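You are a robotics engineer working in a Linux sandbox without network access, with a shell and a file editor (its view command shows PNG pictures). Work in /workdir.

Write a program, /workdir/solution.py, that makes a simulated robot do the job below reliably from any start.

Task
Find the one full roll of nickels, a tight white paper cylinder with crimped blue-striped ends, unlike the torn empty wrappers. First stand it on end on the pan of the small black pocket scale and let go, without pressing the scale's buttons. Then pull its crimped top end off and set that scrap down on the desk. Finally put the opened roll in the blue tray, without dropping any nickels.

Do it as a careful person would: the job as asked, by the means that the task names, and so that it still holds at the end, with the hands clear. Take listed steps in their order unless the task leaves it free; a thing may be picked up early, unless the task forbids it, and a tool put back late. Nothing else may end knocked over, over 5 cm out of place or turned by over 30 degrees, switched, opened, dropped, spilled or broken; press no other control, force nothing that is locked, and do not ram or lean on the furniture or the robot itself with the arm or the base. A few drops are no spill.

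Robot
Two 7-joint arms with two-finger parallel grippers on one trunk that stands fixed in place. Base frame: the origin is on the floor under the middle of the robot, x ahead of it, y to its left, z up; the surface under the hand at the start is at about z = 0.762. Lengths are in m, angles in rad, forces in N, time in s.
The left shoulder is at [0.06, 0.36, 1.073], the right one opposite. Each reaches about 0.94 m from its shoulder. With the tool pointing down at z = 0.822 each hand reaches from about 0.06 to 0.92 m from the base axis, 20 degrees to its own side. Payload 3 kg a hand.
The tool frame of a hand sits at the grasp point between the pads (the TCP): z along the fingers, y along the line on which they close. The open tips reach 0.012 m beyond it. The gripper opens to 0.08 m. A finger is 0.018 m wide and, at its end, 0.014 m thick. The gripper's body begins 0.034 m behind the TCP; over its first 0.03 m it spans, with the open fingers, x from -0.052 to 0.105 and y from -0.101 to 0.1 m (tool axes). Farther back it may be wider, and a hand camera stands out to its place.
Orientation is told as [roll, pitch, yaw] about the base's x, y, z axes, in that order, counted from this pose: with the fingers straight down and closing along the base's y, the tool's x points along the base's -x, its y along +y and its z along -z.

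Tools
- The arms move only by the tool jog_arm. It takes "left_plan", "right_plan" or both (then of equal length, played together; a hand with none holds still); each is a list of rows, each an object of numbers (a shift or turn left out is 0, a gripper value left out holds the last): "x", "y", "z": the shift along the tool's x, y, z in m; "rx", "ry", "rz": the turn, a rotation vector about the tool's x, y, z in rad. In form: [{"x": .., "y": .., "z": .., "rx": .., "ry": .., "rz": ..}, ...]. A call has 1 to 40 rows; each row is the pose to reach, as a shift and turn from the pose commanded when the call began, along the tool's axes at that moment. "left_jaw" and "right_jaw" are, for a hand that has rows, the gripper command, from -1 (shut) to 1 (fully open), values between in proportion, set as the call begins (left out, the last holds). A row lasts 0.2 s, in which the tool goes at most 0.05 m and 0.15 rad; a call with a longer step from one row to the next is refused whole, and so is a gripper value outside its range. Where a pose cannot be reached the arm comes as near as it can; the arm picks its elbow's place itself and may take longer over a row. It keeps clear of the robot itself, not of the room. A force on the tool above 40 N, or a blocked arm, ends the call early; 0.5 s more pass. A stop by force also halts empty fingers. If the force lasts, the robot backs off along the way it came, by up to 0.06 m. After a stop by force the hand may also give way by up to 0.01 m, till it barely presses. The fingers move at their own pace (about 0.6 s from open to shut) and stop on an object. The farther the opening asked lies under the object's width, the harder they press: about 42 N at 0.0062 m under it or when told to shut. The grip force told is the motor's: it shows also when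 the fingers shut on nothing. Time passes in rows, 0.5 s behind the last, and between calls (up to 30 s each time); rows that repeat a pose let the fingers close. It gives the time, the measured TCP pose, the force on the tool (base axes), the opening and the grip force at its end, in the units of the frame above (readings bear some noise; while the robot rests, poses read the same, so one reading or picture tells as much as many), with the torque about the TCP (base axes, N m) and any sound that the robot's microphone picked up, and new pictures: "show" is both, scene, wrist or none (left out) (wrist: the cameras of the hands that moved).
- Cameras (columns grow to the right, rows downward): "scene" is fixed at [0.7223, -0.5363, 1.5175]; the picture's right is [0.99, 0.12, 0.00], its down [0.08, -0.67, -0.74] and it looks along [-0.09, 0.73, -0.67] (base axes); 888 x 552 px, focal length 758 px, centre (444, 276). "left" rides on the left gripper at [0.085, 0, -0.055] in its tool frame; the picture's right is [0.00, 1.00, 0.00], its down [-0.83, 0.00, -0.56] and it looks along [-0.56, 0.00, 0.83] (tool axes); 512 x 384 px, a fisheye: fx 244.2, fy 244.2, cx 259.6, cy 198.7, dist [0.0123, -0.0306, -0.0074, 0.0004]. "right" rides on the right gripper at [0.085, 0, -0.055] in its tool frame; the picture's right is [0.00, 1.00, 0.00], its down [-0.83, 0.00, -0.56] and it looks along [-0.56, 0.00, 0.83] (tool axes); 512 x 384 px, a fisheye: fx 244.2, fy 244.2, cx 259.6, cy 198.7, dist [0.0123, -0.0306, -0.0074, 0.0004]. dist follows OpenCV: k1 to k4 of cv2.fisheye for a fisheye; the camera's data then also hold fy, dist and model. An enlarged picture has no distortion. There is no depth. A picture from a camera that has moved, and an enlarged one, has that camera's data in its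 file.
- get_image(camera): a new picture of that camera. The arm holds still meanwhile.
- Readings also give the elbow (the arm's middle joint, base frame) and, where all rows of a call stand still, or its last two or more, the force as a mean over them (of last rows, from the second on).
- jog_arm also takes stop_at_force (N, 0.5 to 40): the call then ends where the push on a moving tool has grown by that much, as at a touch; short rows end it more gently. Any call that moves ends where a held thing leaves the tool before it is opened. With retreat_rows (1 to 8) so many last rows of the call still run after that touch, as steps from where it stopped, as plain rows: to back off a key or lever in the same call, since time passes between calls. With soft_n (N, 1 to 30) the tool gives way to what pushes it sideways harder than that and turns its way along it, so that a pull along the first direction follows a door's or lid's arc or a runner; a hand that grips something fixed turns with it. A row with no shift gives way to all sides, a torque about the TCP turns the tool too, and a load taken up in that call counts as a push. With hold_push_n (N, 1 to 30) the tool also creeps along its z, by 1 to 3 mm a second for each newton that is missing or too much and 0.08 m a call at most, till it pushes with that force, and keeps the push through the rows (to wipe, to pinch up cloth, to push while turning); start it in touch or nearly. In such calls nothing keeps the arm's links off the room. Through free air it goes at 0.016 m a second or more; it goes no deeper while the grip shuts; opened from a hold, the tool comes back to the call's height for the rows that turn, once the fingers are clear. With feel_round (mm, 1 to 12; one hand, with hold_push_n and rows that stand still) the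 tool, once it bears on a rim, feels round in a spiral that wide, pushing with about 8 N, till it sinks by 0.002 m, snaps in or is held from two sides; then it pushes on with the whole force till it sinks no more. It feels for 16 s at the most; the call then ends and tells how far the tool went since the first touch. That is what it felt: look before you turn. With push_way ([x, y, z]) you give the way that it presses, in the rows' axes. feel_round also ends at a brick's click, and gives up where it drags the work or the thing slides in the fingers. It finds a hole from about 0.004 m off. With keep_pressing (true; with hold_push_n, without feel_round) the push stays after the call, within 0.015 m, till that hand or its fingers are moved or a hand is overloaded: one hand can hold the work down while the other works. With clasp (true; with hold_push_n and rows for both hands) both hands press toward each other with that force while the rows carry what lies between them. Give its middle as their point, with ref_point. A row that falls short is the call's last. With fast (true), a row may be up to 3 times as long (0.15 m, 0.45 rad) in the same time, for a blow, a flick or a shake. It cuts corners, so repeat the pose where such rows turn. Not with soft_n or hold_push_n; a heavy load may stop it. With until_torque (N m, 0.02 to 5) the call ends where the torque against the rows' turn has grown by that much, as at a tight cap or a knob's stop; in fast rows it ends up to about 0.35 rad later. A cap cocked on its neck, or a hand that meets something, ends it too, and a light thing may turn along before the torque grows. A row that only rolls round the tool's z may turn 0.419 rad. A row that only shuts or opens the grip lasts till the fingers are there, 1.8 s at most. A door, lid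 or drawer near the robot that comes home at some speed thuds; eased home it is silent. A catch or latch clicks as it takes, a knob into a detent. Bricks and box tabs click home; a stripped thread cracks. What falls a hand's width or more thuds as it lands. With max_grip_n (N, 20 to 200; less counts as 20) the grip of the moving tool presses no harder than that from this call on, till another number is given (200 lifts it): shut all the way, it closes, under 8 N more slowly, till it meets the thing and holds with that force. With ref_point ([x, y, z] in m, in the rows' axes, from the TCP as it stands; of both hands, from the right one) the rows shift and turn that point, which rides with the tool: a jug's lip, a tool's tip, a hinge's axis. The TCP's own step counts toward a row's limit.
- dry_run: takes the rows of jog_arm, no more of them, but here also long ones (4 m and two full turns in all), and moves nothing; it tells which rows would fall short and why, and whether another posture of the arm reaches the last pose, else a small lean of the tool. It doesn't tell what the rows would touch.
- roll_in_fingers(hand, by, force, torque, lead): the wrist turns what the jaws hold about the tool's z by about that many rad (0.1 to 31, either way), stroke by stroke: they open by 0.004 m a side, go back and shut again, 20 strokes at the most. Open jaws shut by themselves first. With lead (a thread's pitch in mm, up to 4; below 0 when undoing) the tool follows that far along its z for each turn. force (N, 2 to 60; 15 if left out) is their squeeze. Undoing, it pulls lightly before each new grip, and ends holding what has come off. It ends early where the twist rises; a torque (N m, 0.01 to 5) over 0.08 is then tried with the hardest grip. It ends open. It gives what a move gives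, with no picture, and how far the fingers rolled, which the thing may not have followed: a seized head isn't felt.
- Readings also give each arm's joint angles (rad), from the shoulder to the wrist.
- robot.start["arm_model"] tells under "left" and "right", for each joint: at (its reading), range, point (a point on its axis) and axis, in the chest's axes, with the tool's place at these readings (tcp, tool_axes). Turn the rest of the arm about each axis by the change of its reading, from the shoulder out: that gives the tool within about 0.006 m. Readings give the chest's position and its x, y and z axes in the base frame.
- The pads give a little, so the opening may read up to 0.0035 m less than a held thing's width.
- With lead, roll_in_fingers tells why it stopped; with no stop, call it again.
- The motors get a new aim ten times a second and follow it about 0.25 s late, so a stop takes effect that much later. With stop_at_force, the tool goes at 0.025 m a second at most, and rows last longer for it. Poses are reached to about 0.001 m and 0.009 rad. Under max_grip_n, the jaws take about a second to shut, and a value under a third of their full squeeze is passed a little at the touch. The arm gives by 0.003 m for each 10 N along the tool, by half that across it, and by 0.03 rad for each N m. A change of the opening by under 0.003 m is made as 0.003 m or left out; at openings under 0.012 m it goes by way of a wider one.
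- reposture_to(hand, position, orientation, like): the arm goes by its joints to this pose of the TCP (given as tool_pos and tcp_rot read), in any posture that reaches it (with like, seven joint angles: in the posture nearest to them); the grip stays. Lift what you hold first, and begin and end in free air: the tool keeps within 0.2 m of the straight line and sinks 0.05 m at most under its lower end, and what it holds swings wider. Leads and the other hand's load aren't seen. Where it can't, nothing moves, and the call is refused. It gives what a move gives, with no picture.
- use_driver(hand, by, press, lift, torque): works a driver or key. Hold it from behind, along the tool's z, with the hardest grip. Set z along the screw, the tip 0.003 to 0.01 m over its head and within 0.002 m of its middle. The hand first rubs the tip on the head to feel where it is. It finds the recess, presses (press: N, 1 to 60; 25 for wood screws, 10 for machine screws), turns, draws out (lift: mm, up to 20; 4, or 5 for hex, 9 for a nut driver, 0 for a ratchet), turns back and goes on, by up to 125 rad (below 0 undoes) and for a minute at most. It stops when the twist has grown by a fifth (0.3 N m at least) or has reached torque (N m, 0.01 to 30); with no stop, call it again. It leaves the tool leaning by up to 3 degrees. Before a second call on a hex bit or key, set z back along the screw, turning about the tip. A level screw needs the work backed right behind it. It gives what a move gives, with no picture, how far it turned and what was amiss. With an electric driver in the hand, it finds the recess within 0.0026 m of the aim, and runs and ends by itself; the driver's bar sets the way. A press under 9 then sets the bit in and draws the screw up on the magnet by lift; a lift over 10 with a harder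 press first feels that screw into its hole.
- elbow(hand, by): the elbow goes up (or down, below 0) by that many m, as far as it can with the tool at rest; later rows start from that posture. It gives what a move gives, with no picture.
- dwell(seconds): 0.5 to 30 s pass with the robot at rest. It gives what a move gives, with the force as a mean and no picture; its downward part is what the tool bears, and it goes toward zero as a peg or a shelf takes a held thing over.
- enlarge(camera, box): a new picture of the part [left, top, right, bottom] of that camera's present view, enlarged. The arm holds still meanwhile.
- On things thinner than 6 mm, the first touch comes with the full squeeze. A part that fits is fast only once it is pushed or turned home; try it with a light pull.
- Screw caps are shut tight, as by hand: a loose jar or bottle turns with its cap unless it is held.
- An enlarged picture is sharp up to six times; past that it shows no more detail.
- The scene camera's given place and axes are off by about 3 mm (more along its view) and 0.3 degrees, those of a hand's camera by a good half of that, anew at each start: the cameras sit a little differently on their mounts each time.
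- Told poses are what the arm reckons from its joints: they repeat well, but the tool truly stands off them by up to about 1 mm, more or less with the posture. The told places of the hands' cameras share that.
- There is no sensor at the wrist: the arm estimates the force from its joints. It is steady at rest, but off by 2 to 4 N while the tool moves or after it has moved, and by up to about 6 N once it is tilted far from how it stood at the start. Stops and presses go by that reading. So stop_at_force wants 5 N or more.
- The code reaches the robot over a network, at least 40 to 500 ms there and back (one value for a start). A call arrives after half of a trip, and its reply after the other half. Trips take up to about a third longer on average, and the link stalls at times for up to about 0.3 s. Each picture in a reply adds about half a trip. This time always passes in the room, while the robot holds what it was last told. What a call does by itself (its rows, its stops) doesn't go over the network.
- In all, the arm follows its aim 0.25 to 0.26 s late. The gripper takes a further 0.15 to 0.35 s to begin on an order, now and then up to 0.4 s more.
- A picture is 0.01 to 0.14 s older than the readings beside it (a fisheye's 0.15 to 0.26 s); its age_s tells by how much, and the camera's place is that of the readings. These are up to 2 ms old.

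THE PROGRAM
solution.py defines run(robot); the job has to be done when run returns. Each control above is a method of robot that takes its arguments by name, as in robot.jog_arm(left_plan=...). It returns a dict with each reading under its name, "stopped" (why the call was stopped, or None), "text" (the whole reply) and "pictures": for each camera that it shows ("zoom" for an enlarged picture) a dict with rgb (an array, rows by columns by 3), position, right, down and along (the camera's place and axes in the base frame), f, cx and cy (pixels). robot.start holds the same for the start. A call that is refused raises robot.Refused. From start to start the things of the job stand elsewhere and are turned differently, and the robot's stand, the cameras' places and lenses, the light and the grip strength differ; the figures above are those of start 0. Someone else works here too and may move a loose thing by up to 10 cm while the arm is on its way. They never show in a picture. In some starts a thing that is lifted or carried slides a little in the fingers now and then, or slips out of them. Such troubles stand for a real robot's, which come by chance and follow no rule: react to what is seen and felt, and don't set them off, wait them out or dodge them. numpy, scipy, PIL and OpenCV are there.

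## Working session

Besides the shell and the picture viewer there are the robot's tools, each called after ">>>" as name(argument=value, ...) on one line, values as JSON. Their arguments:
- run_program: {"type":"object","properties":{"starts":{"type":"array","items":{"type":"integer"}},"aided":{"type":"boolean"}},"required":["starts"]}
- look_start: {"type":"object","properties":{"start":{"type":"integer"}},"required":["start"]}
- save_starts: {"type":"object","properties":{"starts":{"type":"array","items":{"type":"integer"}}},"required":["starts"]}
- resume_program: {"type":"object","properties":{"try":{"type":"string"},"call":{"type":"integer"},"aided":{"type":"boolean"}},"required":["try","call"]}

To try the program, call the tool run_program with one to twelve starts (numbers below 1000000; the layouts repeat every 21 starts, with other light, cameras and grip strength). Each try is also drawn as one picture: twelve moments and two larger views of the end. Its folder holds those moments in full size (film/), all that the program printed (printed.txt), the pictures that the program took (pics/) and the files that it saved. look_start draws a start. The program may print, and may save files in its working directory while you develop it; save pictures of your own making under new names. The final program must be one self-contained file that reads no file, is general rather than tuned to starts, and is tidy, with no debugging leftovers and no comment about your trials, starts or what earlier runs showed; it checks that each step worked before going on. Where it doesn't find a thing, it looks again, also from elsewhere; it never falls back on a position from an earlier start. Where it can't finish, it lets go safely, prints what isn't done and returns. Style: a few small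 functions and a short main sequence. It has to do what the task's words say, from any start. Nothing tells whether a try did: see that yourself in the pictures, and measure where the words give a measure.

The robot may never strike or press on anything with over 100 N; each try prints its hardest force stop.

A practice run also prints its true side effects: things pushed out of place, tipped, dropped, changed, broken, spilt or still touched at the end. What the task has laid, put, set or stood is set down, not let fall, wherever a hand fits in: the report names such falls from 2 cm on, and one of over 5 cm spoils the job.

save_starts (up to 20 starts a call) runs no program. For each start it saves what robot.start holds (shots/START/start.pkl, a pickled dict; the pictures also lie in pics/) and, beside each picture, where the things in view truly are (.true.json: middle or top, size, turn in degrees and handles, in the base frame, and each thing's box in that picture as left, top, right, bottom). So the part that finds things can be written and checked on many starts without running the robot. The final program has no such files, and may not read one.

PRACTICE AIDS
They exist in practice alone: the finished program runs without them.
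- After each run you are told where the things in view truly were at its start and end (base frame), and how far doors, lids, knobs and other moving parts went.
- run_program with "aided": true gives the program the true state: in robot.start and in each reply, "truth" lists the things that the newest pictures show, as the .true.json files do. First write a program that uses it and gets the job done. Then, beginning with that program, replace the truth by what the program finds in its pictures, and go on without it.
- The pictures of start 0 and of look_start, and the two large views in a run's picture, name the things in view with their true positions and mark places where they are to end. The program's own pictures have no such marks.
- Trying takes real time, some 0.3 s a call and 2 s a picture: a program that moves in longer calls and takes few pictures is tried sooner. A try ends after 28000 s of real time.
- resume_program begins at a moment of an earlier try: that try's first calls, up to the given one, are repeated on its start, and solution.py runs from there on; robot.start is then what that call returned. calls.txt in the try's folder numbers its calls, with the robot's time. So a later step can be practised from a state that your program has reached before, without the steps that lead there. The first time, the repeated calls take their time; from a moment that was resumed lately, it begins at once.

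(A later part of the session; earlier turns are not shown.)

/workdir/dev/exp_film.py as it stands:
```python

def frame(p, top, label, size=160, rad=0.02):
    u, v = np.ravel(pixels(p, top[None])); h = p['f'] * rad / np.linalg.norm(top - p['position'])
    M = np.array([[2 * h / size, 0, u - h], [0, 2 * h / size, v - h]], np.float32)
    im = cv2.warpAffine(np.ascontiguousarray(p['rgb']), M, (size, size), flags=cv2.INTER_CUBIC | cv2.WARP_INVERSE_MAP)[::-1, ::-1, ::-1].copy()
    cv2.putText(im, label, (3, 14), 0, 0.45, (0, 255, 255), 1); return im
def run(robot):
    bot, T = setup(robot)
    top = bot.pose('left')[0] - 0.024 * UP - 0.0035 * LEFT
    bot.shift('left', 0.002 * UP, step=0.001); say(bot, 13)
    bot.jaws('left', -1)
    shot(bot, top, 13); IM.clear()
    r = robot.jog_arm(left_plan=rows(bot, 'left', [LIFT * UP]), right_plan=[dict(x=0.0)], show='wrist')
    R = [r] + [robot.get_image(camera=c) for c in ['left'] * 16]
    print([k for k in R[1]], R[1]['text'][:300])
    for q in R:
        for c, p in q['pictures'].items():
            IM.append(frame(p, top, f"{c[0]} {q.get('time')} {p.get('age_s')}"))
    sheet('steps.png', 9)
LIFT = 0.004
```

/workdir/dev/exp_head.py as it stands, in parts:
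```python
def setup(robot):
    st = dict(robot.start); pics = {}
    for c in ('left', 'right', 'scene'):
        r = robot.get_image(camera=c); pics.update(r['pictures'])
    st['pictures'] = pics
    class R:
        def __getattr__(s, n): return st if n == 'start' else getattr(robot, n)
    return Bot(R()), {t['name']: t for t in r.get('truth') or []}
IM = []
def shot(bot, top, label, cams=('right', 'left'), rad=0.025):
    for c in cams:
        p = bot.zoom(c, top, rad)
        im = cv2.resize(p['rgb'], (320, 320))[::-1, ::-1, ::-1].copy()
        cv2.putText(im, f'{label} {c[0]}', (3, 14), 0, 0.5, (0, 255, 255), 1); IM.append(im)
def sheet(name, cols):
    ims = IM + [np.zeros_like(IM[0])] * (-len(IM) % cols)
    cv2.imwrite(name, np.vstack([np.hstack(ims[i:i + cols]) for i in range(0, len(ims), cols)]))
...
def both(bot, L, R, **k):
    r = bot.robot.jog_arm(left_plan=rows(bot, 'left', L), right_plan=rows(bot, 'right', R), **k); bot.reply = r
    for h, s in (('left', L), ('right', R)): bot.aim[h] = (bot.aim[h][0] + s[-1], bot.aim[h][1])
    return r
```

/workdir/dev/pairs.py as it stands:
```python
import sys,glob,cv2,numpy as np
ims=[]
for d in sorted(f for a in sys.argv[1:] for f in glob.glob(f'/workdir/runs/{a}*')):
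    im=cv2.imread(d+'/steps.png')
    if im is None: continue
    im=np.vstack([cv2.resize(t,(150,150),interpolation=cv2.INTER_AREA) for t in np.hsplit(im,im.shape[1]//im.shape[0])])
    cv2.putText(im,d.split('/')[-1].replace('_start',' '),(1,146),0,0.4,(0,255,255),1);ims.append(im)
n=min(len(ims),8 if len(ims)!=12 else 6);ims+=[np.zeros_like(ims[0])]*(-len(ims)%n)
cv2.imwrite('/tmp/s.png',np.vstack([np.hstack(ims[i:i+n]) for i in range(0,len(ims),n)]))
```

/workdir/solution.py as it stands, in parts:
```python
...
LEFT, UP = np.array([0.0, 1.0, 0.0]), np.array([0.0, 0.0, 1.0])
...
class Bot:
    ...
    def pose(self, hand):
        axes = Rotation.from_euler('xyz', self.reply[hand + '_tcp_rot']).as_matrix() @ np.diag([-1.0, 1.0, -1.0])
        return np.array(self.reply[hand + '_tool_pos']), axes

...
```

>>> run_program(starts=[352484,812833,861304,161989,293678,400314,440158,577971], aided=true)

```text
start 352484: the program ran to its end; ended at 79 s after 54 calls; force stops 0; side effects: roll is still touched; roll/cap is still touched; picture: runs/055_start352484/film.png
truly, at the start (base frame, m): nickel roll middle [0.873, -0.007, 0.803], turned -90.0 degrees; scale pan top [0.75, 0.22, 0.78], turned -90.0 degrees; coin tray middle [0.55, 0.029, 0.776], turned 180.0 degrees; nickel middle [0.648, -0.201, 0.763], turned -90.0 degrees; nickel middle [0.65, -0.26, 0.763], turned -80.0 degrees; small loupe lens middle [0.713, -0.278, 0.771], turned to -0.0 degrees (shut 0.0, open -170.0); nickel middle [0.651, -0.137, 0.763], turned -10.0 degrees; nickel middle [0.65, -0.327, 0.763], turned -100.0 degrees; folding loupe middle [0.72, -0.269, 0.771], turned -90.0 degrees; large loupe lens middle [0.734, -0.237, 0.771], turned to -145.0 degrees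 (shut 0.0, open -170.0); nickel middle [0.649, -0.113, 0.763], turned -5.0 degrees; nickel middle [0.649, -0.35, 0.763], turned -75.0 degrees; nickel middle [0.649, -0.373, 0.763], turned -85.0 degrees; nickel middle [0.648, -0.086, 0.763], turned -12.0 degrees; nickel middle [0.646, -0.06, 0.763], turned -20.0 degrees; nickel middle [0.644, -0.036, 0.763], turned -15.0 degrees
truly, at the end (base frame, m): nickel roll middle [0.546, 0.027, 0.87], turned -28.0 degrees; scale pan top [0.75, 0.22, 0.78], turned -90.0 degrees; coin tray middle [0.55, 0.029, 0.776], turned 180.0 degrees; crimped wrapper end middle [0.456, 0.116, 0.937], turned 17.0 degrees; nickel middle [0.644, -0.036, 0.763], turned -15.0 degrees; nickel middle [0.646, -0.06, 0.763], turned -20.0 degrees; nickel middle [0.648, -0.086, 0.763], turned -12.0 degrees; nickel middle [0.649, -0.113, 0.763], turned -5.0 degrees; nickel middle [0.651, -0.137, 0.763], turned -10.0 degrees; scale tare button middle [0.678, 0.192, 0.775], slid to -0.0 (shut 0.0, open 0.002); nickel middle [0.648, -0.201, 0.763], turned -90.0 degrees; scale power button middle [0.678, 0.248, 0.775], slid to -0.0 (shut 0.0, open 0.002); pocket scale middle [0.73, 0.22, 0.767], turned -90.0 degrees; scale pan middle [0.75, 0.22, 0.779], slid to 0.0 (shut 0.0, open 0.003); nickel middle [0.65, -0.26, 0.763], turned -80.0 degrees; large loupe lens middle [0.734, -0.237, 0.771], turned to -145.0 degrees (shut 0.0, open -170.0)
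truly, parts that move: small loupe lens turns from 0 (shut) to -170 (open) degrees: -0 at the start, -0 to -0 on the way, -0 at the end; large loupe lens turns from 0 (shut) to -170 (open) degrees: -145 at the start, -145 to -145 on the way, -145 at the end; scale power button slides from 0 (shut) to 2 (open) mm: -0 at the start, -0 to -0 on the way, -0 at the end; focus ring turns from 0 (shut) to 180 (open) degrees: 0 at the start, 0 to 0 on the way, 0 at the end; scale tare button slides from 0 (shut) to 2 (open) mm: -0 at the start, -0 to -0 on the way, -0 at the end; coin case lid turns from 0 (shut) to 105 (open) degrees: -0 at the start, -0 to -0 on the way, -0 at the end; scale pan slides from 0 (shut) to 3 (open) mm: 0 at the start, 0 to 2.2 on the way, 0 at the end; microscope power button slides from 0 (shut) to 2 (open) mm: -0 at the start, -0 to -0 on the way, -0 at the end
0.011 heard: pop True None 1.7

start 812833: the program ran to its end; ended at 77 s after 54 calls; force stops 0; side effects: roll is still touched; roll/cap is still touched; picture: runs/055_start812833/film.png
truly, at the start (base frame, m): nickel roll middle [0.873, -0.007, 0.803], turned -90.0 degrees; scale pan top [0.75, 0.22, 0.78], turned -90.0 degrees; coin tray middle [0.548, -0.01, 0.776], turned 44.0 degrees; focus ring middle [0.788, 0.39, 0.896], turned to 0.0 degrees (shut 0.0, open 180.0); scale power button middle [0.678, 0.248, 0.775], slid to -0.0 (shut 0.0, open 0.002); scale tare button middle [0.678, 0.192, 0.775], slid to -0.0 (shut 0.0, open 0.002); coin microscope middle [0.8, 0.39, 0.896], turned -90.0 degrees; coin case lid middle [0.569, 0.535, 0.785], turned to -0.0 degrees (shut 0.0, open 105.0); microscope power button middle [0.742, 0.335,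 0.777], slid to -0.0 (shut 0.0, open 0.002); nickel middle [0.602, 0.519, 0.773], turned -70.0 degrees; coin case middle [0.57, 0.535, 0.77], turned -90.0 degrees; pocket scale middle [0.73, 0.22, 0.767], turned -90.0 degrees; scale pan middle [0.75, 0.22, 0.779], slid to 0.0 (shut 0.0, open 0.003); nickel middle [0.602, 0.551, 0.773], turned -80.0 degrees; nickel middle [0.65, -0.26, 0.763], turned -80.0 degrees; nickel middle [0.648, -0.201, 0.763], turned -90.0 degrees
truly, at the end (base frame, m): nickel roll middle [0.545, -0.015, 0.868], turned -27.0 degrees; scale pan top [0.75, 0.22, 0.78], turned -90.0 degrees; coin tray middle [0.548, -0.01, 0.776], turned 44.0 degrees; crimped wrapper end middle [0.455, 0.074, 0.935], turned 18.0 degrees; nickel middle [0.644, -0.036, 0.763], turned -15.0 degrees; nickel middle [0.646, -0.06, 0.763], turned -20.0 degrees; nickel middle [0.648, -0.086, 0.763], turned -12.0 degrees; nickel middle [0.649, -0.113, 0.763], turned -5.0 degrees; nickel middle [0.651, -0.137, 0.763], turned -10.0 degrees; nickel middle [0.648, -0.201, 0.763], turned -90.0 degrees; scale tare button middle [0.678, 0.192, 0.775], slid to -0.0 (shut 0.0, open 0.002); nickel middle [0.65, -0.26, 0.763], turned -80.0 degrees; large loupe lens middle [0.734, -0.237, 0.771], turned to -145.0 degrees (shut 0.0, open -170.0); scale power button middle [0.678, 0.248, 0.775], slid to -0.0 (shut 0.0, open 0.002); folding loupe middle [0.72, -0.269, 0.771], turned -90.0 degrees; pocket scale middle [0.73, 0.22, 0.767], turned -90.0 degrees
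truly, parts that move: focus ring turns from 0 (shut) to 180 (open) degrees: 0 at the start, 0 to 0 on the way, 0 at the end; scale power button slides from 0 (shut) to 2 (open) mm: -0 at the start, -0 to -0 on the way, -0 at the end; scale tare button slides from 0 (shut) to 2 (open) mm: -0 at the start, -0 to -0 on the way, -0 at the end; coin case lid turns from 0 (shut) to 105 (open) degrees: -0 at the start, -0 to -0 on the way, -0 at the end; microscope power button slides from 0 (shut) to 2 (open) mm: -0 at the start, -0 to -0 on the way, -0 at the end; scale pan slides from 0 (shut) to 3 (open) mm: 0 at the start, 0 to 2.4 on the way, 0 at the end; small loupe lens turns from 0 (shut) to -170 (open) degrees: -0 at the start, -0 to -0 on the way, -0 at the end; large loupe lens turns from 0 (shut) to -170 (open) degrees: -145 at the start, -145 to -145 on the way, -145 at the end
0.011 heard: pop True None 1.8

start 861304: the program ran to its end; ended at 101 s after 54 calls; force stops 0; side effects: roll is still touched; roll/cap is still touched; picture: runs/055_start861304/film.png
truly, at the start (base frame, m): nickel roll middle [0.873, -0.057, 0.803], turned -90.0 degrees; scale pan top [0.75, 0.17, 0.78], turned -90.0 degrees; coin tray middle [0.529, -0.037, 0.776], turned -91.0 degrees; scale power button middle [0.678, 0.198, 0.775], slid to -0.0 (shut 0.0, open 0.002); focus ring middle [0.788, 0.34, 0.896], turned to 0.0 degrees (shut 0.0, open 180.0); scale tare button middle [0.678, 0.142, 0.775], slid to -0.0 (shut 0.0, open 0.002); microscope power button middle [0.742, 0.285, 0.777], slid to -0.0 (shut 0.0, open 0.002); coin microscope middle [0.8, 0.34, 0.896], turned -90.0 degrees; pocket scale middle [0.73, 0.17, 0.767], turned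 -90.0 degrees; scale pan middle [0.75, 0.17, 0.779], slid to 0.0 (shut 0.0, open 0.003); coin case lid middle [0.569, 0.485, 0.785], turned to -0.0 degrees (shut 0.0, open 105.0); nickel middle [0.602, 0.469, 0.773], turned -70.0 degrees; nickel middle [0.648, -0.251, 0.763], turned -90.0 degrees; coin case middle [0.57, 0.485, 0.77], turned -90.0 degrees; nickel middle [0.65, -0.31, 0.763], turned -80.0 degrees; nickel middle [0.651, -0.187, 0.763], turned -10.0 degrees
truly, at the end (base frame, m): nickel roll middle [0.522, -0.037, 0.87], turned -23.0 degrees; scale pan top [0.75, 0.17, 0.78], turned -90.0 degrees; coin tray middle [0.529, -0.037, 0.776], turned -91.0 degrees; crimped wrapper end middle [0.432, 0.051, 0.937], turned 21.0 degrees; nickel middle [0.644, -0.086, 0.763], turned -15.0 degrees; nickel middle [0.646, -0.11, 0.763], turned -20.0 degrees; nickel middle [0.648, -0.136, 0.763], turned -12.0 degrees; nickel middle [0.649, -0.163, 0.763], turned -5.0 degrees; nickel middle [0.651, -0.187, 0.763], turned -10.0 degrees; nickel middle [0.648, -0.251, 0.763], turned -90.0 degrees; scale tare button middle [0.678, 0.142, 0.775], slid to -0.0 (shut 0.0, open 0.002); scale power button middle [0.678, 0.198, 0.775], slid to -0.0 (shut 0.0, open 0.002); nickel middle [0.65, -0.31, 0.763], turned -80.0 degrees; pocket scale middle [0.73, 0.17, 0.767], turned -90.0 degrees; scale pan middle [0.75, 0.17, 0.779], slid to 0.0 (shut 0.0, open 0.003); large loupe lens middle [0.734, -0.287, 0.771], turned to -145.0 degrees (shut 0.0, open -170.0)
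truly, parts that move: scale power button slides from 0 (shut) to 2 (open) mm: -0 at the start, -0 to -0 on the way, -0 at the end; focus ring turns from 0 (shut) to 180 (open) degrees: 0 at the start, 0 to 0 on the way, 0 at the end; scale tare button slides from 0 (shut) to 2 (open) mm: -0 at the start, -0 to -0 on the way, -0 at the end; microscope power button slides from 0 (shut) to 2 (open) mm: -0 at the start, -0 to -0 on the way, -0 at the end; scale pan slides from 0 (shut) to 3 (open) mm: 0 at the start, 0 to 3 on the way, 0 at the end; coin case lid turns from 0 (shut) to 105 (open) degrees: -0 at the start, -0 to -0 on the way, -0 at the end; large loupe lens turns from 0 (shut) to -170 (open) degrees: -145 at the start, -145 to -145 on the way, -145 at the end
0.011 heard: pop True None 2.9

start 161989: the program ran to its end; ended at 66 s after 54 calls; force stops 0; side effects: roll is still touched; roll/cap is still touched; picture: runs/055_start161989/film.png
truly, at the start (base frame, m): nickel roll middle [0.873, -0.057, 0.803], turned -90.0 degrees; scale pan top [0.75, 0.17, 0.78], turned -90.0 degrees; coin tray middle [0.547, -0.036, 0.776], turned -70.0 degrees; scale power button middle [0.678, 0.198, 0.775], slid to -0.0 (shut 0.0, open 0.002); scale tare button middle [0.678, 0.142, 0.775], slid to -0.0 (shut 0.0, open 0.002); focus ring middle [0.788, 0.34, 0.896], turned to 0.0 degrees (shut 0.0, open 180.0); pocket scale middle [0.73, 0.17, 0.767], turned -90.0 degrees; scale pan middle [0.75, 0.17, 0.779], slid to 0.0 (shut 0.0, open 0.003); microscope power button middle [0.742, 0.285, 0.777], slid to -0.0 (shut 0.0, open 0.002); coin microscope middle [0.8, 0.34, 0.896], turned -90.0 degrees; nickel middle [0.648, -0.251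, 0.763], turned -90.0 degrees; nickel middle [0.65, -0.31, 0.763], turned -80.0 degrees; coin case lid middle [0.569, 0.485, 0.785], turned to -0.0 degrees (shut 0.0, open 105.0); nickel middle [0.602, 0.469, 0.773], turned -70.0 degrees; nickel middle [0.651, -0.187, 0.763], turned -10.0 degrees; nickel middle [0.65, -0.377, 0.763], turned -100.0 degrees
truly, at the end (base frame, m): nickel roll middle [0.544, -0.043, 0.872], turned -24.0 degrees; scale pan top [0.75, 0.17, 0.78], turned -90.0 degrees; coin tray middle [0.547, -0.036, 0.776], turned -70.0 degrees; crimped wrapper end middle [0.455, 0.045, 0.94], turned 21.0 degrees; nickel middle [0.644, -0.086, 0.763], turned -15.0 degrees; nickel middle [0.646, -0.11, 0.763], turned -20.0 degrees; nickel middle [0.648, -0.136, 0.763], turned -12.0 degrees; nickel middle [0.649, -0.163, 0.763], turned -5.0 degrees; nickel middle [0.651, -0.187, 0.763], turned -10.0 degrees; scale tare button middle [0.678, 0.142, 0.775], slid to -0.0 (shut 0.0, open 0.002); nickel middle [0.648, -0.251, 0.763], turned -90.0 degrees; scale power button middle [0.678, 0.198, 0.775], slid to -0.0 (shut 0.0, open 0.002); pocket scale middle [0.73, 0.17, 0.767], turned -90.0 degrees; scale pan middle [0.75, 0.17, 0.779], slid to 0.0 (shut 0.0, open 0.003); large loupe lens middle [0.734, -0.287, 0.771], turned to -145.0 degrees (shut 0.0, open -170.0); folding loupe middle [0.72, -0.319, 0.771], turned -90.0 degrees
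truly, parts that move: scale power button slides from 0 (shut) to 2 (open) mm: -0 at the start, -0 to -0 on the way, -0 at the end; scale tare button slides from 0 (shut) to 2 (open) mm: -0 at the start, -0 to -0 on the way, -0 at the end; focus ring turns from 0 (shut) to 180 (open) degrees: 0 at the start, 0 to 0 on the way, 0 at the end; scale pan slides from 0 (shut) to 3 (open) mm: 0 at the start, 0 to 2.7 on the way, 0 at the end; microscope power button slides from 0 (shut) to 2 (open) mm: -0 at the start, -0 to -0 on the way, -0 at the end; coin case lid turns from 0 (shut) to 105 (open) degrees: -0 at the start, -0 to -0 on the way, -0 at the end; large loupe lens turns from 0 (shut) to -170 (open) degrees: -145 at the start, -145 to -145 on the way, -145 at the end
0.011 heard: pop True None 1.7

start 293678: the program ran to its end; ended at 84 s after 55 calls; force stops 0; side effects: roll is still touched; roll/cap is still touched; picture: runs/055_start293678/film.png
truly, at the start (base frame, m): nickel roll middle [0.873, -0.056, 0.803], turned -90.0 degrees; scale pan top [0.75, 0.17, 0.78], turned -90.0 degrees; coin tray middle [0.548, -0.049, 0.776], turned -16.0 degrees; scale power button middle [0.678, 0.198, 0.775], slid to -0.0 (shut 0.0, open 0.002); scale tare button middle [0.678, 0.142, 0.775], slid to -0.0 (shut 0.0, open 0.002); nickel middle [0.648, -0.251, 0.763], turned -90.0 degrees; nickel middle [0.651, -0.187, 0.763], turned -10.0 degrees; nickel middle [0.651, -0.31, 0.763], turned -80.0 degrees; nickel middle [0.649, -0.162, 0.763], turned -5.0 degrees; nickel middle [0.648, -0.136, 0.763], turned -12.0 degrees; focus ring middle [0.788, 0.34, 0.896], turned to 0.0 degrees (shut 0.0, open 180.0); nickel middle [0.646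, -0.11, 0.763], turned -20.0 degrees; pocket scale middle [0.73, 0.17, 0.767], turned -90.0 degrees; nickel middle [0.65, -0.377, 0.763], turned -100.0 degrees; scale pan middle [0.75, 0.17, 0.779], slid to 0.0 (shut 0.0, open 0.003); nickel middle [0.644, -0.086, 0.763], turned -15.0 degrees
truly, at the end (base frame, m): nickel roll middle [0.547, -0.055, 0.867], turned -21.0 degrees; scale pan top [0.75, 0.17, 0.78], turned -90.0 degrees; coin tray middle [0.548, -0.049, 0.776], turned -16.0 degrees; crimped wrapper end middle [0.46, 0.035, 0.935], turned 24.0 degrees; nickel middle [0.644, -0.086, 0.763], turned -15.0 degrees; nickel middle [0.646, -0.11, 0.763], turned -20.0 degrees; nickel middle [0.648, -0.136, 0.763], turned -12.0 degrees; nickel middle [0.649, -0.162, 0.763], turned -5.0 degrees; nickel middle [0.651, -0.187, 0.763], turned -10.0 degrees; nickel middle [0.648, -0.251, 0.763], turned -90.0 degrees; scale tare button middle [0.678, 0.142, 0.775], slid to -0.0 (shut 0.0, open 0.002); nickel middle [0.651, -0.31, 0.763], turned -80.0 degrees; scale power button middle [0.678, 0.198, 0.775], slid to -0.0 (shut 0.0, open 0.002); pocket scale middle [0.73, 0.17, 0.767], turned -90.0 degrees; large loupe lens middle [0.734, -0.287, 0.771], turned to -145.0 degrees (shut 0.0, open -170.0); scale pan middle [0.75, 0.17, 0.779], slid to 0.0 (shut 0.0, open 0.003)
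truly, parts that move: scale power button slides from 0 (shut) to 2 (open) mm: -0 at the start, -0 to -0 on the way, -0 at the end; scale tare button slides from 0 (shut) to 2 (open) mm: -0 at the start, -0 to -0 on the way, -0 at the end; focus ring turns from 0 (shut) to 180 (open) degrees: 0 at the start, 0 to 0 on the way, 0 at the end; scale pan slides from 0 (shut) to 3 (open) mm: 0 at the start, 0 to 2.8 on the way, 0 at the end; coin case lid turns from 0 (shut) to 105 (open) degrees: -0 at the start, -0 to -0 on the way, -0 at the end; microscope power button slides from 0 (shut) to 2 (open) mm: -0 at the start, -0 to -0 on the way, -0 at the end; large loupe lens turns from 0 (shut) to -170 (open) degrees: -145 at the start, -145 to -145 on the way, -145 at the end
0.0125 heard: pop True None 1.7

start 400314: the program ran to its end; ended at 74 s after 54 calls; force stops 0; side effects: roll is still touched; roll/cap is still touched; picture: runs/055_start400314/film.png
truly, at the start (base frame, m): nickel roll middle [0.873, -0.057, 0.803], turned -90.0 degrees; scale pan top [0.75, 0.17, 0.78], turned -90.0 degrees; coin tray middle [0.548, -0.111, 0.776], turned 49.0 degrees; focus ring middle [0.788, 0.34, 0.896], turned to 0.0 degrees (shut 0.0, open 180.0); scale power button middle [0.678, 0.198, 0.775], slid to -0.0 (shut 0.0, open 0.002); coin microscope middle [0.8, 0.34, 0.896], turned -90.0 degrees; scale tare button middle [0.678, 0.142, 0.775], slid to -0.0 (shut 0.0, open 0.002); scale pan middle [0.75, 0.17, 0.779], slid to 0.0 (shut 0.0, open 0.003); pocket scale middle [0.73, 0.17, 0.767], turned -90.0 degrees; microscope power button middle [0.742, 0.285, 0.777], slid to -0.0 (shut 0.0, open 0.002); nickel middle [0.648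, -0.251, 0.763], turned -90.0 degrees; crimped wrapper end middle [0.875, -0.058, 0.836], turned -90.0 degrees; nickel middle [0.65, -0.31, 0.763], turned -80.0 degrees; nickel middle [0.651, -0.187, 0.763], turned -10.0 degrees; torn coin wrapper middle [0.95, 0.127, 0.779], turned -90.0 degrees; nickel middle [0.602, 0.469, 0.773], turned -70.0 degrees
truly, at the end (base frame, m): nickel roll middle [0.546, -0.103, 0.868], turned -21.0 degrees; scale pan top [0.75, 0.17, 0.78], turned -90.0 degrees; coin tray middle [0.548, -0.111, 0.776], turned 49.0 degrees; crimped wrapper end middle [0.458, -0.015, 0.934], turned 24.0 degrees; nickel middle [0.646, -0.11, 0.763], turned -20.0 degrees; nickel middle [0.644, -0.086, 0.763], turned -15.0 degrees; nickel middle [0.648, -0.136, 0.763], turned -12.0 degrees; nickel middle [0.649, -0.163, 0.763], turned -5.0 degrees; nickel middle [0.651, -0.187, 0.763], turned -10.0 degrees; nickel middle [0.648, -0.251, 0.763], turned -90.0 degrees; large loupe lens middle [0.734, -0.287, 0.771], turned to -145.0 degrees (shut 0.0, open -170.0); folding loupe middle [0.72, -0.319, 0.771], turned -90.0 degrees; scale tare button middle [0.678, 0.142, 0.775], slid to -0.0 (shut 0.0, open 0.002); scale power button middle [0.678, 0.198, 0.775], slid to -0.0 (shut 0.0, open 0.002); pocket scale middle [0.73, 0.17, 0.767], turned -90.0 degrees; scale pan middle [0.75, 0.17, 0.779], slid to 0.0 (shut 0.0, open 0.003)
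truly, parts that move: focus ring turns from 0 (shut) to 180 (open) degrees: 0 at the start, 0 to 0 on the way, 0 at the end; scale power button slides from 0 (shut) to 2 (open) mm: -0 at the start, -0 to -0 on the way, -0 at the end; scale tare button slides from 0 (shut) to 2 (open) mm: -0 at the start, -0 to -0 on the way, -0 at the end; scale pan slides from 0 (shut) to 3 (open) mm: 0 at the start, 0 to 3 on the way, 0 at the end; microscope power button slides from 0 (shut) to 2 (open) mm: -0 at the start, -0 to -0 on the way, -0 at the end; coin case lid turns from 0 (shut) to 105 (open) degrees: -0 at the start, -0 to -0 on the way, -0 at the end; large loupe lens turns from 0 (shut) to -170 (open) degrees: -145 at the start, -145 to -145 on the way, -145 at the end; small loupe lens turns from 0 (shut) to -170 (open) degrees: -0 at the start, -0 to -0 on the way, -0 at the end
0.011 heard: pop True None 1.8

start 440158: the program ran to its end; ended at 74 s after 54 calls; force stops 0; side effects: roll is still touched; roll/cap is still touched; picture: runs/055_start440158/film.png
truly, at the start (base frame, m): nickel roll middle [0.873, -0.006, 0.803], turned -90.0 degrees; scale pan top [0.75, 0.22, 0.78], turned -90.0 degrees; coin tray middle [0.54, -0.063, 0.776], turned 87.0 degrees; nickel middle [0.651, -0.26, 0.763], turned -80.0 degrees; nickel middle [0.65, -0.327, 0.763], turned -100.0 degrees; small loupe lens middle [0.713, -0.278, 0.771], turned to -0.0 degrees (shut 0.0, open -170.0); nickel middle [0.648, -0.201, 0.763], turned -90.0 degrees; folding loupe middle [0.72, -0.269, 0.771], turned -90.0 degrees; nickel middle [0.649, -0.35, 0.763], turned -75.0 degrees; large loupe lens middle [0.734, -0.237, 0.771], turned to -145.0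 degrees (shut 0.0, open -170.0); nickel middle [0.649, -0.373, 0.763], turned -85.0 degrees; nickel middle [0.651, -0.137, 0.763], turned -10.0 degrees; nickel middle [0.649, -0.112, 0.763], turned -5.0 degrees; nickel middle [0.653, -0.428, 0.763], turned -90.0 degrees; nickel middle [0.653, -0.451, 0.763], turned -110.0 degrees; nickel middle [0.648, -0.086, 0.763], turned -12.0 degrees
truly, at the end (base frame, m): nickel roll middle [0.536, -0.068, 0.872], turned -28.0 degrees; scale pan top [0.75, 0.22, 0.78], turned -90.0 degrees; coin tray middle [0.54, -0.063, 0.776], turned 87.0 degrees; crimped wrapper end middle [0.448, 0.02, 0.937], turned 17.0 degrees; nickel middle [0.646, -0.06, 0.763], turned -20.0 degrees; nickel middle [0.648, -0.086, 0.763], turned -12.0 degrees; nickel middle [0.644, -0.036, 0.763], turned -15.0 degrees; nickel middle [0.649, -0.112, 0.763], turned -5.0 degrees; nickel middle [0.651, -0.137, 0.763], turned -10.0 degrees; nickel middle [0.648, -0.201, 0.763], turned -90.0 degrees; nickel middle [0.651, -0.26, 0.763], turned -80.0 degrees; large loupe lens middle [0.734, -0.237, 0.771], turned to -145.0 degrees (shut 0.0, open -170.0); folding loupe middle [0.72, -0.269, 0.771], turned -90.0 degrees; nickel middle [0.65, -0.327, 0.763], turned -100.0 degrees; scale tare button middle [0.678, 0.192, 0.775], slid to -0.0 (shut 0.0, open 0.002); nickel middle [0.649, -0.35, 0.763], turned -75.0 degrees
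truly, parts that move: small loupe lens turns from 0 (shut) to -170 (open) degrees: -0 at the start, -0 to -0 on the way, -0 at the end; large loupe lens turns from 0 (shut) to -170 (open) degrees: -145 at the start, -145 to -145 on the way, -145 at the end; scale power button slides from 0 (shut) to 2 (open) mm: -0 at the start, -0 to -0 on the way, -0 at the end; focus ring turns from 0 (shut) to 180 (open) degrees: 0 at the start, 0 to 0 on the way, 0 at the end; scale tare button slides from 0 (shut) to 2 (open) mm: -0 at the start, -0 to -0 on the way, -0 at the end; coin case lid turns from 0 (shut) to 105 (open) degrees: -0 at the start, -0 to -0 on the way, -0 at the end; scale pan slides from 0 (shut) to 3 (open) mm: 0 at the start, 0 to 3 on the way, 0 at the end; microscope power button slides from 0 (shut) to 2 (open) mm: -0 at the start, -0 to -0 on the way, -0 at the end
0.011 heard: pop True None 1.8

start 577971: the program ran to its end; ended at 69 s after 55 calls; force stops 0; side effects: roll is still touched; roll/cap is still touched; picture: runs/055_start577971/film.png
truly, at the start (base frame, m): nickel roll middle [0.873, -0.056, 0.803], turned -90.0 degrees; scale pan top [0.75, 0.17, 0.78], turned -90.0 degrees; coin tray middle [0.553, -0.051, 0.776], turned -17.0 degrees; nickel middle [0.648, -0.251, 0.763], turned -90.0 degrees; nickel middle [0.651, -0.187, 0.763], turned -10.0 degrees; nickel middle [0.649, -0.162, 0.763], turned -5.0 degrees; scale power button middle [0.678, 0.198, 0.775], slid to -0.0 (shut 0.0, open 0.002); nickel middle [0.648, -0.136, 0.763], turned -12.0 degrees; scale tare button middle [0.678, 0.142, 0.775], slid to -0.0 (shut 0.0, open 0.002); nickel middle [0.651, -0.31, 0.763], turned -80.0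 degrees; nickel middle [0.646, -0.11, 0.763], turned -20.0 degrees; nickel middle [0.644, -0.086, 0.763], turned -15.0 degrees; nickel middle [0.65, -0.377, 0.763], turned -100.0 degrees; focus ring middle [0.788, 0.34, 0.896], turned to 0.0 degrees (shut 0.0, open 180.0); pocket scale middle [0.73, 0.17, 0.767], turned -90.0 degrees; small loupe lens middle [0.713, -0.328, 0.771], turned to -0.0 degrees (shut 0.0, open -170.0)
truly, at the end (base frame, m): nickel roll middle [0.552, -0.057, 0.868], turned -26.0 degrees; scale pan top [0.75, 0.17, 0.78], turned -90.0 degrees; coin tray middle [0.553, -0.051, 0.776], turned -17.0 degrees; crimped wrapper end middle [0.462, 0.032, 0.934], turned 19.0 degrees; nickel middle [0.644, -0.086, 0.763], turned -15.0 degrees; nickel middle [0.646, -0.11, 0.763], turned -20.0 degrees; nickel middle [0.648, -0.136, 0.763], turned -12.0 degrees; nickel middle [0.649, -0.162, 0.763], turned -5.0 degrees; nickel middle [0.651, -0.187, 0.763], turned -10.0 degrees; scale tare button middle [0.678, 0.142, 0.775], slid to -0.0 (shut 0.0, open 0.002); scale power button middle [0.678, 0.198, 0.775], slid to -0.0 (shut 0.0, open 0.002); large loupe lens middle [0.734, -0.287, 0.771], turned to -145.0 degrees (shut 0.0, open -170.0); pocket scale middle [0.73, 0.17, 0.767], turned -90.0 degrees; scale pan middle [0.75, 0.17, 0.779], slid to 0.0 (shut 0.0, open 0.003); folding loupe middle [0.72, -0.319, 0.771], turned -90.0 degrees; torn coin wrapper middle [0.892, -0.192, 0.772], turned -90.0 degrees
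truly, parts that move: scale power button slides from 0 (shut) to 2 (open) mm: -0 at the start, -0 to -0 on the way, -0 at the end; scale tare button slides from 0 (shut) to 2 (open) mm: -0 at the start, -0 to -0 on the way, -0 at the end; focus ring turns from 0 (shut) to 180 (open) degrees: 0 at the start, 0 to 0 on the way, 0 at the end; small loupe lens turns from 0 (shut) to -170 (open) degrees: -0 at the start, -0 to -0 on the way, -0 at the end; coin case lid turns from 0 (shut) to 105 (open) degrees: -0 at the start, -0 to -0 on the way, -0 at the end; scale pan slides from 0 (shut) to 3 (open) mm: 0 at the start, 0 to 2.7 on the way, 0 at the end; microscope power button slides from 0 (shut) to 2 (open) mm: -0 at the start, -0 to -0 on the way, -0 at the end; large loupe lens turns from 0 (shut) to -170 (open) degrees: -145 at the start, -145 to -145 on the way, -145 at the end
0.011 heard: pop True None 1.6
```

```bash
cd /workdir && python3 dev/pairs.py 055
```

```text
(no output)
```

View /tmp/s.png

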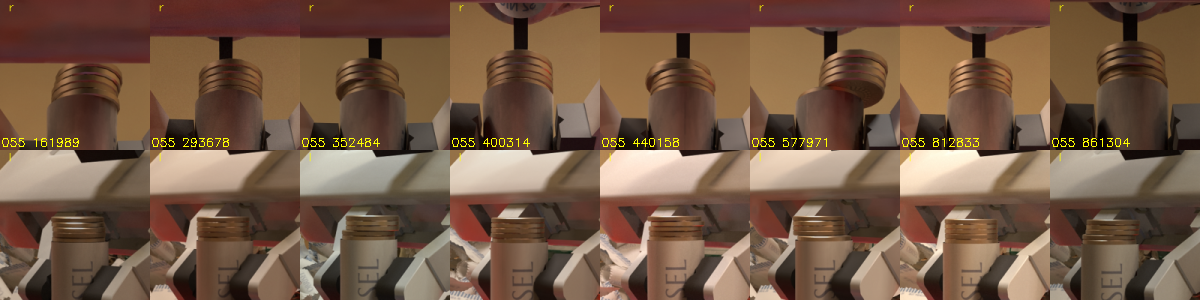

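```bash
cd /workdir && head -5 runs/038_start161989/calls.txt | cut -c1-200; sed -n '44,62p' runs/038_start161989/calls.txt | cut -c1-150; cat runs/038_start161989/printed.txt | cut -c1-400; grep -h age runs/038_start161989/pics/*.json | tail -3; cat runs/038_start161989/pics/$(ls runs/038_start161989/pics | grep json | tail -1) | tr -d ' \n' | cut -c1-500
```

```text
1 1.4 s jog_arm
2 1.4 s get_image
3 3.0 s jog_arm
4 3.0 s get_image
5 3.9 s jog_arm
44 49.9 s jog_arm
45 51.8 s jog_arm
46 54.0 s jog_arm
47 56.9 s jog_arm
48 57.0 s get_image
49 57.0 s get_image
50 57.1 s get_image
51 58.3 s jog_arm
52 60.1 s jog_arm
53 60.1 s enlarge
54 60.2 s enlarge
55 61.1 s jog_arm
56 61.2 s get_image
57 61.3 s get_image
58 61.4 s get_image
59 61.4 s get_image
60 61.5 s get_image
61 61.6 s get_image
62 61.7 s get_image
13 58.3 [0.5436, -0.0377, 1.0789] [0.5444, -0.046, 1.0291] F [-0.9, 1.7, -4.1] [0.4, 2.0, -2.7]  
['stopped', 'text', 'taken', 'pictures'] taken
{"position": [0.5434, 0.0598, 1.0577], "right": [1.0, 0.0012, 0.0005], "down": [-0.0003, -0.1539, 0.9881], "along": [0.0013, -0.9881, -0.1539], "f": 244.2, "cx": 259.6, "cy": 198.7, "fy": 244.2, "dist": [0.0123, -0.0306, -0.0074, 0.0004], "model": "fisheye", "age_s": 0.225}
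{"position": [0.5434, 0.0598, 1.0577], "right": [1.0, 0.0012, 0.0005], "down": [-0.0003, -0.1539, 0.9881], "along": [0.0013, -0.9881, -0.1539], "f": 244.2, "cx": 259.6, "cy": 198.7, "fy": 244.2, "dist": [0.0123, -0.0306, -0.0074, 0.0004], "model": "fisheye", "age_s": 0.238}
{"position": [0.5434, 0.0598, 1.0577], "right": [1.0, 0.0012, 0.0005], "down": [-0.0003, -0.1539, 0.9881], "along": [0.0013, -0.9881, -0.1539], "f": 244.2, "cx": 259.6, "cy": 198.7, "fy": 244.2, "dist": [0.0123, -0.0306, -0.0074, 0.0004], "model": "fisheye", "age_s": 0.218}
{"position":[0.5434,0.0598,1.0577],"right":[1.0,0.0012,0.0005],"down":[-0.0003,-0.1539,0.9881],"along":[0.0013,-0.9881,-0.1539],"f":244.2,"cx":259.6,"cy":198.7,"fy":244.2,"dist":[0.0123,-0.0306,-0.0074,0.0004],"model":"fisheye","age_s":0.218}
```

```bash
cd /workdir && sed -i "s/for c in \['left'\] \* 16/for c in ['left'] * 3/; s/^    print(\[k for k in R\[1\]\].*$/    print([q.get('taken') for q in R], r['time'])/; s/sheet('steps.png', 9)/sheet('steps.png', 5)/; s/^LIFT = .*/LIFT = 0.006/" dev/exp_film.py && cat dev/main_v5.py dev/exp_head.py dev/exp_film.py > solution.py
```

```text
(no output)
```

>>> resume_program(try="runs/036_start161989", call=47, aided=true)

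```text
start 161989: the program ran to its end; ended at 61 s after 11 calls; force stops 0; side effects: roll is still touched; roll/cap is still touched; picture: runs/056_start161989/film.png
truly, at the start (base frame, m): nickel roll middle [0.873, -0.057, 0.803], turned -90.0 degrees; scale pan top [0.75, 0.17, 0.78], turned -90.0 degrees; coin tray middle [0.547, -0.036, 0.776], turned -70.0 degrees; scale power button middle [0.678, 0.198, 0.775], slid to -0.0 (shut 0.0, open 0.002); scale tare button middle [0.678, 0.142, 0.775], slid to -0.0 (shut 0.0, open 0.002); focus ring middle [0.788, 0.34, 0.896], turned to 0.0 degrees (shut 0.0, open 180.0); pocket scale middle [0.73, 0.17, 0.767], turned -90.0 degrees; scale pan middle [0.75, 0.17, 0.779], slid to 0.0 (shut 0.0, open 0.003); microscope power button middle [0.742, 0.285, 0.777], slid to -0.0 (shut 0.0, open 0.002); coin microscope middle [0.8, 0.34, 0.896], turned -90.0 degrees; nickel middle [0.648, -0.251, 0.763], turned -90.0 degrees; nickel middle [0.65, -0.31, 0.763], turned -80.0 degrees; coin case lid middle [0.569, 0.485, 0.785], turned to -0.0 degrees (shut 0.0, open 105.0); nickel middle [0.602, 0.469, 0.773], turned -70.0 degrees; nickel middle [0.651, -0.187, 0.763], turned -10.0 degrees; nickel middle [0.65, -0.377, 0.763], turned -100.0 degrees
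truly, at the end (base frame, m): nickel roll middle [0.545, -0.043, 1.021], turned -20.0 degrees; scale pan top [0.75, 0.17, 0.78], turned -90.0 degrees; coin tray middle [0.547, -0.036, 0.776], turned -70.0 degrees; crimped wrapper end middle [0.544, -0.043, 1.074], turned -20.0 degrees; nickel middle [0.644, -0.086, 0.763], turned -15.0 degrees; nickel middle [0.646, -0.11, 0.763], turned -20.0 degrees; nickel middle [0.648, -0.136, 0.763], turned -12.0 degrees; nickel middle [0.649, -0.163, 0.763], turned -5.0 degrees; nickel middle [0.651, -0.187, 0.763], turned -10.0 degrees; scale tare button middle [0.678, 0.142, 0.775], slid to -0.0 (shut 0.0, open 0.002); nickel middle [0.648, -0.251, 0.763], turned -90.0 degrees; scale power button middle [0.678, 0.198, 0.775], slid to -0.0 (shut 0.0, open 0.002); pocket scale middle [0.73, 0.17, 0.767], turned -90.0 degrees; scale pan middle [0.75, 0.17, 0.779], slid to 0.0 (shut 0.0, open 0.003); nickel middle [0.65, -0.31, 0.763], turned -80.0 degrees; large loupe lens middle [0.734, -0.287, 0.771], turned to -145.0 degrees (shut 0.0, open -170.0)
truly, parts that move: scale power button slides from 0 (shut) to 2 (open) mm: -0 at the start, -0 to -0 on the way, -0 at the end; scale tare button slides from 0 (shut) to 2 (open) mm: -0 at the start, -0 to -0 on the way, -0 at the end; focus ring turns from 0 (shut) to 180 (open) degrees: 0 at the start, 0 to 0 on the way, 0 at the end; scale pan slides from 0 (shut) to 3 (open) mm: 0 at the start, 0 to 2.8 on the way, 0 at the end; microscope power button slides from 0 (shut) to 2 (open) mm: -0 at the start, -0 to -0 on the way, -0 at the end; coin case lid turns from 0 (shut) to 105 (open) degrees: -0 at the start, -0 to -0 on the way, -0 at the end; large loupe lens turns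 from 0 (shut) to -170 (open) degrees: -145 at the start, -145 to -145 on the way, -145 at the end
13 58.3 [0.5436, -0.0377, 1.0789] [0.5444, -0.046, 1.0291] F [-0.9, 1.9, -4.1] [0.5, 2.1, -2.6]  
[None, '', '', ''] 61.1
```

```bash
cd /workdir && sed -i "s/^LIFT = .*/LIFT = 0.012/" dev/exp_film.py && cat dev/main_v5.py dev/exp_head.py dev/exp_film.py > solution.py
```

```text
(no output)
```

>>> resume_program(try="runs/036_start161989", call=47, aided=true)

```text
start 161989: the program ran to its end; ended at 61 s after 11 calls; force stops 0; side effects: roll is still touched; roll/cap is still touched; rollcoin was dropped, not set down; picture: runs/057_start161989/film.png
truly, at the start (base frame, m): nickel roll middle [0.873, -0.057, 0.803], turned -90.0 degrees; scale pan top [0.75, 0.17, 0.78], turned -90.0 degrees; coin tray middle [0.547, -0.036, 0.776], turned -70.0 degrees; scale power button middle [0.678, 0.198, 0.775], slid to -0.0 (shut 0.0, open 0.002); scale tare button middle [0.678, 0.142, 0.775], slid to -0.0 (shut 0.0, open 0.002); focus ring middle [0.788, 0.34, 0.896], turned to 0.0 degrees (shut 0.0, open 180.0); pocket scale middle [0.73, 0.17, 0.767], turned -90.0 degrees; scale pan middle [0.75, 0.17, 0.779], slid to 0.0 (shut 0.0, open 0.003); microscope power button middle [0.742, 0.285, 0.777], slid to -0.0 (shut 0.0, open 0.002); coin microscope middle [0.8, 0.34, 0.896], turned -90.0 degrees; nickel middle [0.648, -0.251, 0.763], turned -90.0 degrees; nickel middle [0.65, -0.31, 0.763], turned -80.0 degrees; coin case lid middle [0.569, 0.485, 0.785], turned to -0.0 degrees (shut 0.0, open 105.0); nickel middle [0.602, 0.469, 0.773], turned -70.0 degrees; nickel middle [0.651, -0.187, 0.763], turned -10.0 degrees;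 nickel middle [0.65, -0.377, 0.763], turned -100.0 degrees
truly, at the end (base frame, m): nickel roll middle [0.545, -0.043, 1.021], turned -20.0 degrees; scale pan top [0.75, 0.17, 0.78], turned -90.0 degrees; coin tray middle [0.547, -0.036, 0.776], turned -70.0 degrees; crimped wrapper end middle [0.544, -0.042, 1.08], turned -20.0 degrees; nickel middle [0.644, -0.086, 0.763], turned -15.0 degrees; nickel middle [0.646, -0.11, 0.763], turned -20.0 degrees; nickel middle [0.648, -0.136, 0.763], turned -12.0 degrees; nickel middle [0.649, -0.163, 0.763], turned -5.0 degrees; nickel middle [0.651, -0.187, 0.763], turned -10.0 degrees; scale tare button middle [0.678, 0.142, 0.775], slid to -0.0 (shut 0.0, open 0.002); nickel middle [0.648, -0.251, 0.763], turned -90.0 degrees; scale power button middle [0.678, 0.198, 0.775], slid to -0.0 (shut 0.0, open 0.002); pocket scale middle [0.73, 0.17, 0.767], turned -90.0 degrees; scale pan middle [0.75, 0.17, 0.779], slid to 0.0 (shut 0.0, open 0.003); nickel middle [0.65, -0.31, 0.763], turned -80.0 degrees; large loupe lens middle [0.734, -0.287, 0.771], turned to -145.0 degrees (shut 0.0, open -170.0)
truly, parts that move: scale power button slides from 0 (shut) to 2 (open) mm: -0 at the start, -0 to -0 on the way, -0 at the end; scale tare button slides from 0 (shut) to 2 (open) mm: -0 at the start, -0 to -0 on the way, -0 at the end; focus ring turns from 0 (shut) to 180 (open) degrees: 0 at the start, 0 to 0 on the way, 0 at the end; scale pan slides from 0 (shut) to 3 (open) mm: 0 at the start, 0 to 0 on the way, 0 at the end; microscope power button slides from 0 (shut) to 2 (open) mm: -0 at the start, -0 to -0 on the way, -0 at the end; coin case lid turns from 0 (shut) to 105 (open) degrees: -0 at the start, -0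 to -0 on the way, -0 at the end; large loupe lens turns from 0 (shut) to -170 (open) degrees: -145 at the start, -145 to -145 on the way, -145 at the end
13 58.3 [0.5438, -0.0376, 1.0789] [0.5444, -0.046, 1.0291] F [-0.9, 1.9, -4.1] [0.5, 2.1, -2.6]  
[None, '', '', ''] 61.1
```

```bash
cd /workdir && python3 -c "
import cv2,glob,numpy as np
cv2.imwrite('/tmp/s.png',np.vstack([cv2.imread(f) for f in sorted(glob.glob('runs/05[67]*/steps.png'))]))"
```

```text
(no output)
```

View /tmp/s.png

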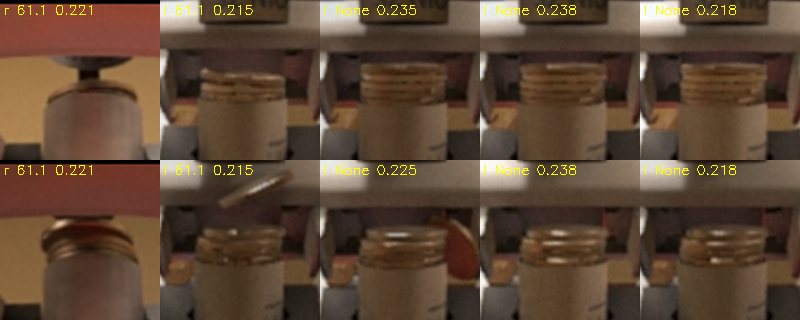

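```bash
cd /workdir && cat > dev/exp_lag.py <<'EOF'

def run(robot):
    bot, T = setup(robot)
    up = lambda zs: [z * UP for z in zs]
    sep, z = 0.011, 0.0
    def go(height, s):
        nonlocal sep, z
        n = int(abs(height - z) / 0.02) + 2
        both(bot, up([0.009 - sep]), up([0]))
        both(bot, up(np.linspace(0, height - z, n)), up(np.linspace(0, height - z, n)))
        both(bot, up([s - 0.009]), up([0])); sep, z = s, height
    for steps, s in PLAN:
        go(sum(steps) - 0.13, s)
        d = -np.cumsum(steps); t = bot.reply['time']
        both(bot, up(d), up(d), fast=max(steps) > 0.05); z -= sum(steps)
        print(steps[1], s, round(bot.reply['time'] - t, 1), bot.reply['stopped'], round(bot.pose('left')[0][2] - bot.pose('right')[0][2], 4))
        top = bot.pose('right')[0] + 0.024 * UP + 0.006 * LEFT
        shot(bot, top, f'{steps[1]} {s}', cams=('left',), rad=0.02); IM[-1] = cv2.resize(IM[-1], (160, 160), interpolation=cv2.INTER_AREA)
        sheet('steps.png', 8)
A, B, C = [0.049] * 3, [0.04, 0.08, 0.08, 0.07, 0.035], [0.06, 0.12, 0.12, 0.05]
PLAN = [(A, 0.011), (B, 0.010), (A, 0.0125), (C, 0.010), (B, 0.0125), (A, 0.014), (B, 0.014), (A, 0.015)]
EOF
cat dev/main_v5.py dev/exp_head.py dev/exp_lag.py > solution.py
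```

```text
(no output)
```

>>> resume_program(try="runs/036_start161989", call=47, aided=true)

```text
start 161989: the program ran to its end; ended at 105 s after 43 calls; force stops 0; side effects: roll is still touched; roll/cap is still touched; picture: runs/058_start161989/film.png
truly, at the start (base frame, m): nickel roll middle [0.873, -0.057, 0.803], turned -90.0 degrees; scale pan top [0.75, 0.17, 0.78], turned -90.0 degrees; coin tray middle [0.547, -0.036, 0.776], turned -70.0 degrees; scale power button middle [0.678, 0.198, 0.775], slid to -0.0 (shut 0.0, open 0.002); scale tare button middle [0.678, 0.142, 0.775], slid to -0.0 (shut 0.0, open 0.002); focus ring middle [0.788, 0.34, 0.896], turned to 0.0 degrees (shut 0.0, open 180.0); pocket scale middle [0.73, 0.17, 0.767], turned -90.0 degrees; scale pan middle [0.75, 0.17, 0.779], slid to 0.0 (shut 0.0, open 0.003); microscope power button middle [0.742, 0.285, 0.777], slid to -0.0 (shut 0.0, open 0.002); coin microscope middle [0.8, 0.34, 0.896], turned -90.0 degrees; nickel middle [0.648, -0.251, 0.763], turned -90.0 degrees; nickel middle [0.65, -0.31, 0.763], turned -80.0 degrees; coin case lid middle [0.569, 0.485, 0.785], turned to -0.0 degrees (shut 0.0, open 105.0); nickel middle [0.602, 0.469, 0.773], turned -70.0 degrees; nickel middle [0.651, -0.187, 0.763], turned -10.0 degrees; nickel middle [0.65, -0.377, 0.763], turned -100.0 degrees
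truly, at the end (base frame, m): nickel roll middle [0.545, -0.042, 0.89], turned -20.0 degrees; scale pan top [0.75, 0.17, 0.78], turned -90.0 degrees; coin tray middle [0.547, -0.036, 0.776], turned -70.0 degrees; crimped wrapper end middle [0.544, -0.044, 0.94], turned -21.0 degrees; nickel middle [0.644, -0.086, 0.763], turned -15.0 degrees; nickel middle [0.646, -0.11, 0.763], turned -20.0 degrees; nickel middle [0.648, -0.136, 0.763], turned -12.0 degrees; nickel middle [0.649, -0.163, 0.763], turned -5.0 degrees; nickel middle [0.651, -0.187, 0.763], turned -10.0 degrees; scale tare button middle [0.678, 0.142, 0.775], slid to -0.0 (shut 0.0, open 0.002); nickel middle [0.648, -0.251, 0.763], turned -90.0 degrees; scale power button middle [0.678, 0.198, 0.775], slid to -0.0 (shut 0.0, open 0.002); pocket scale middle [0.73, 0.17, 0.767], turned -90.0 degrees; nickel middle [0.65, -0.31, 0.763], turned -80.0 degrees; scale pan middle [0.75, 0.17, 0.779], slid to 0.0 (shut 0.0, open 0.003); large loupe lens middle [0.734, -0.287, 0.771], turned to -145.0 degrees (shut 0.0, open -170.0)
truly, parts that move: scale power button slides from 0 (shut) to 2 (open) mm: -0 at the start, -0 to -0 on the way, -0 at the end; scale tare button slides from 0 (shut) to 2 (open) mm: -0 at the start, -0 to -0 on the way, -0 at the end; focus ring turns from 0 (shut) to 180 (open) degrees: 0 at the start, 0 to 0 on the way, 0 at the end; scale pan slides from 0 (shut) to 3 (open) mm: 0 at the start, 0 to 0 on the way, 0 at the end; microscope power button slides from 0 (shut) to 2 (open) mm: -0 at the start, -0 to -0 on the way, -0 at the end; coin case lid turns from 0 (shut) to 105 (open) degrees: -0 at the start, -0 to -0 on the way, -0 at the end; large loupe lens turns from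 0 (shut) to -170 (open) degrees: -145 at the start, -145 to -145 on the way, -145 at the end
0.049 0.011 1.2 None 0.0483
0.08 0.01 1.6 None 0.0463
0.049 0.0125 1.2 None 0.0492
0.12 0.01 1.5 None 0.0472
0.08 0.0125 1.6 None 0.0494
0.049 0.014 1.3 None 0.0503
0.08 0.014 1.7 None 0.0512
0.049 0.015 1.1 None 0.0522
```

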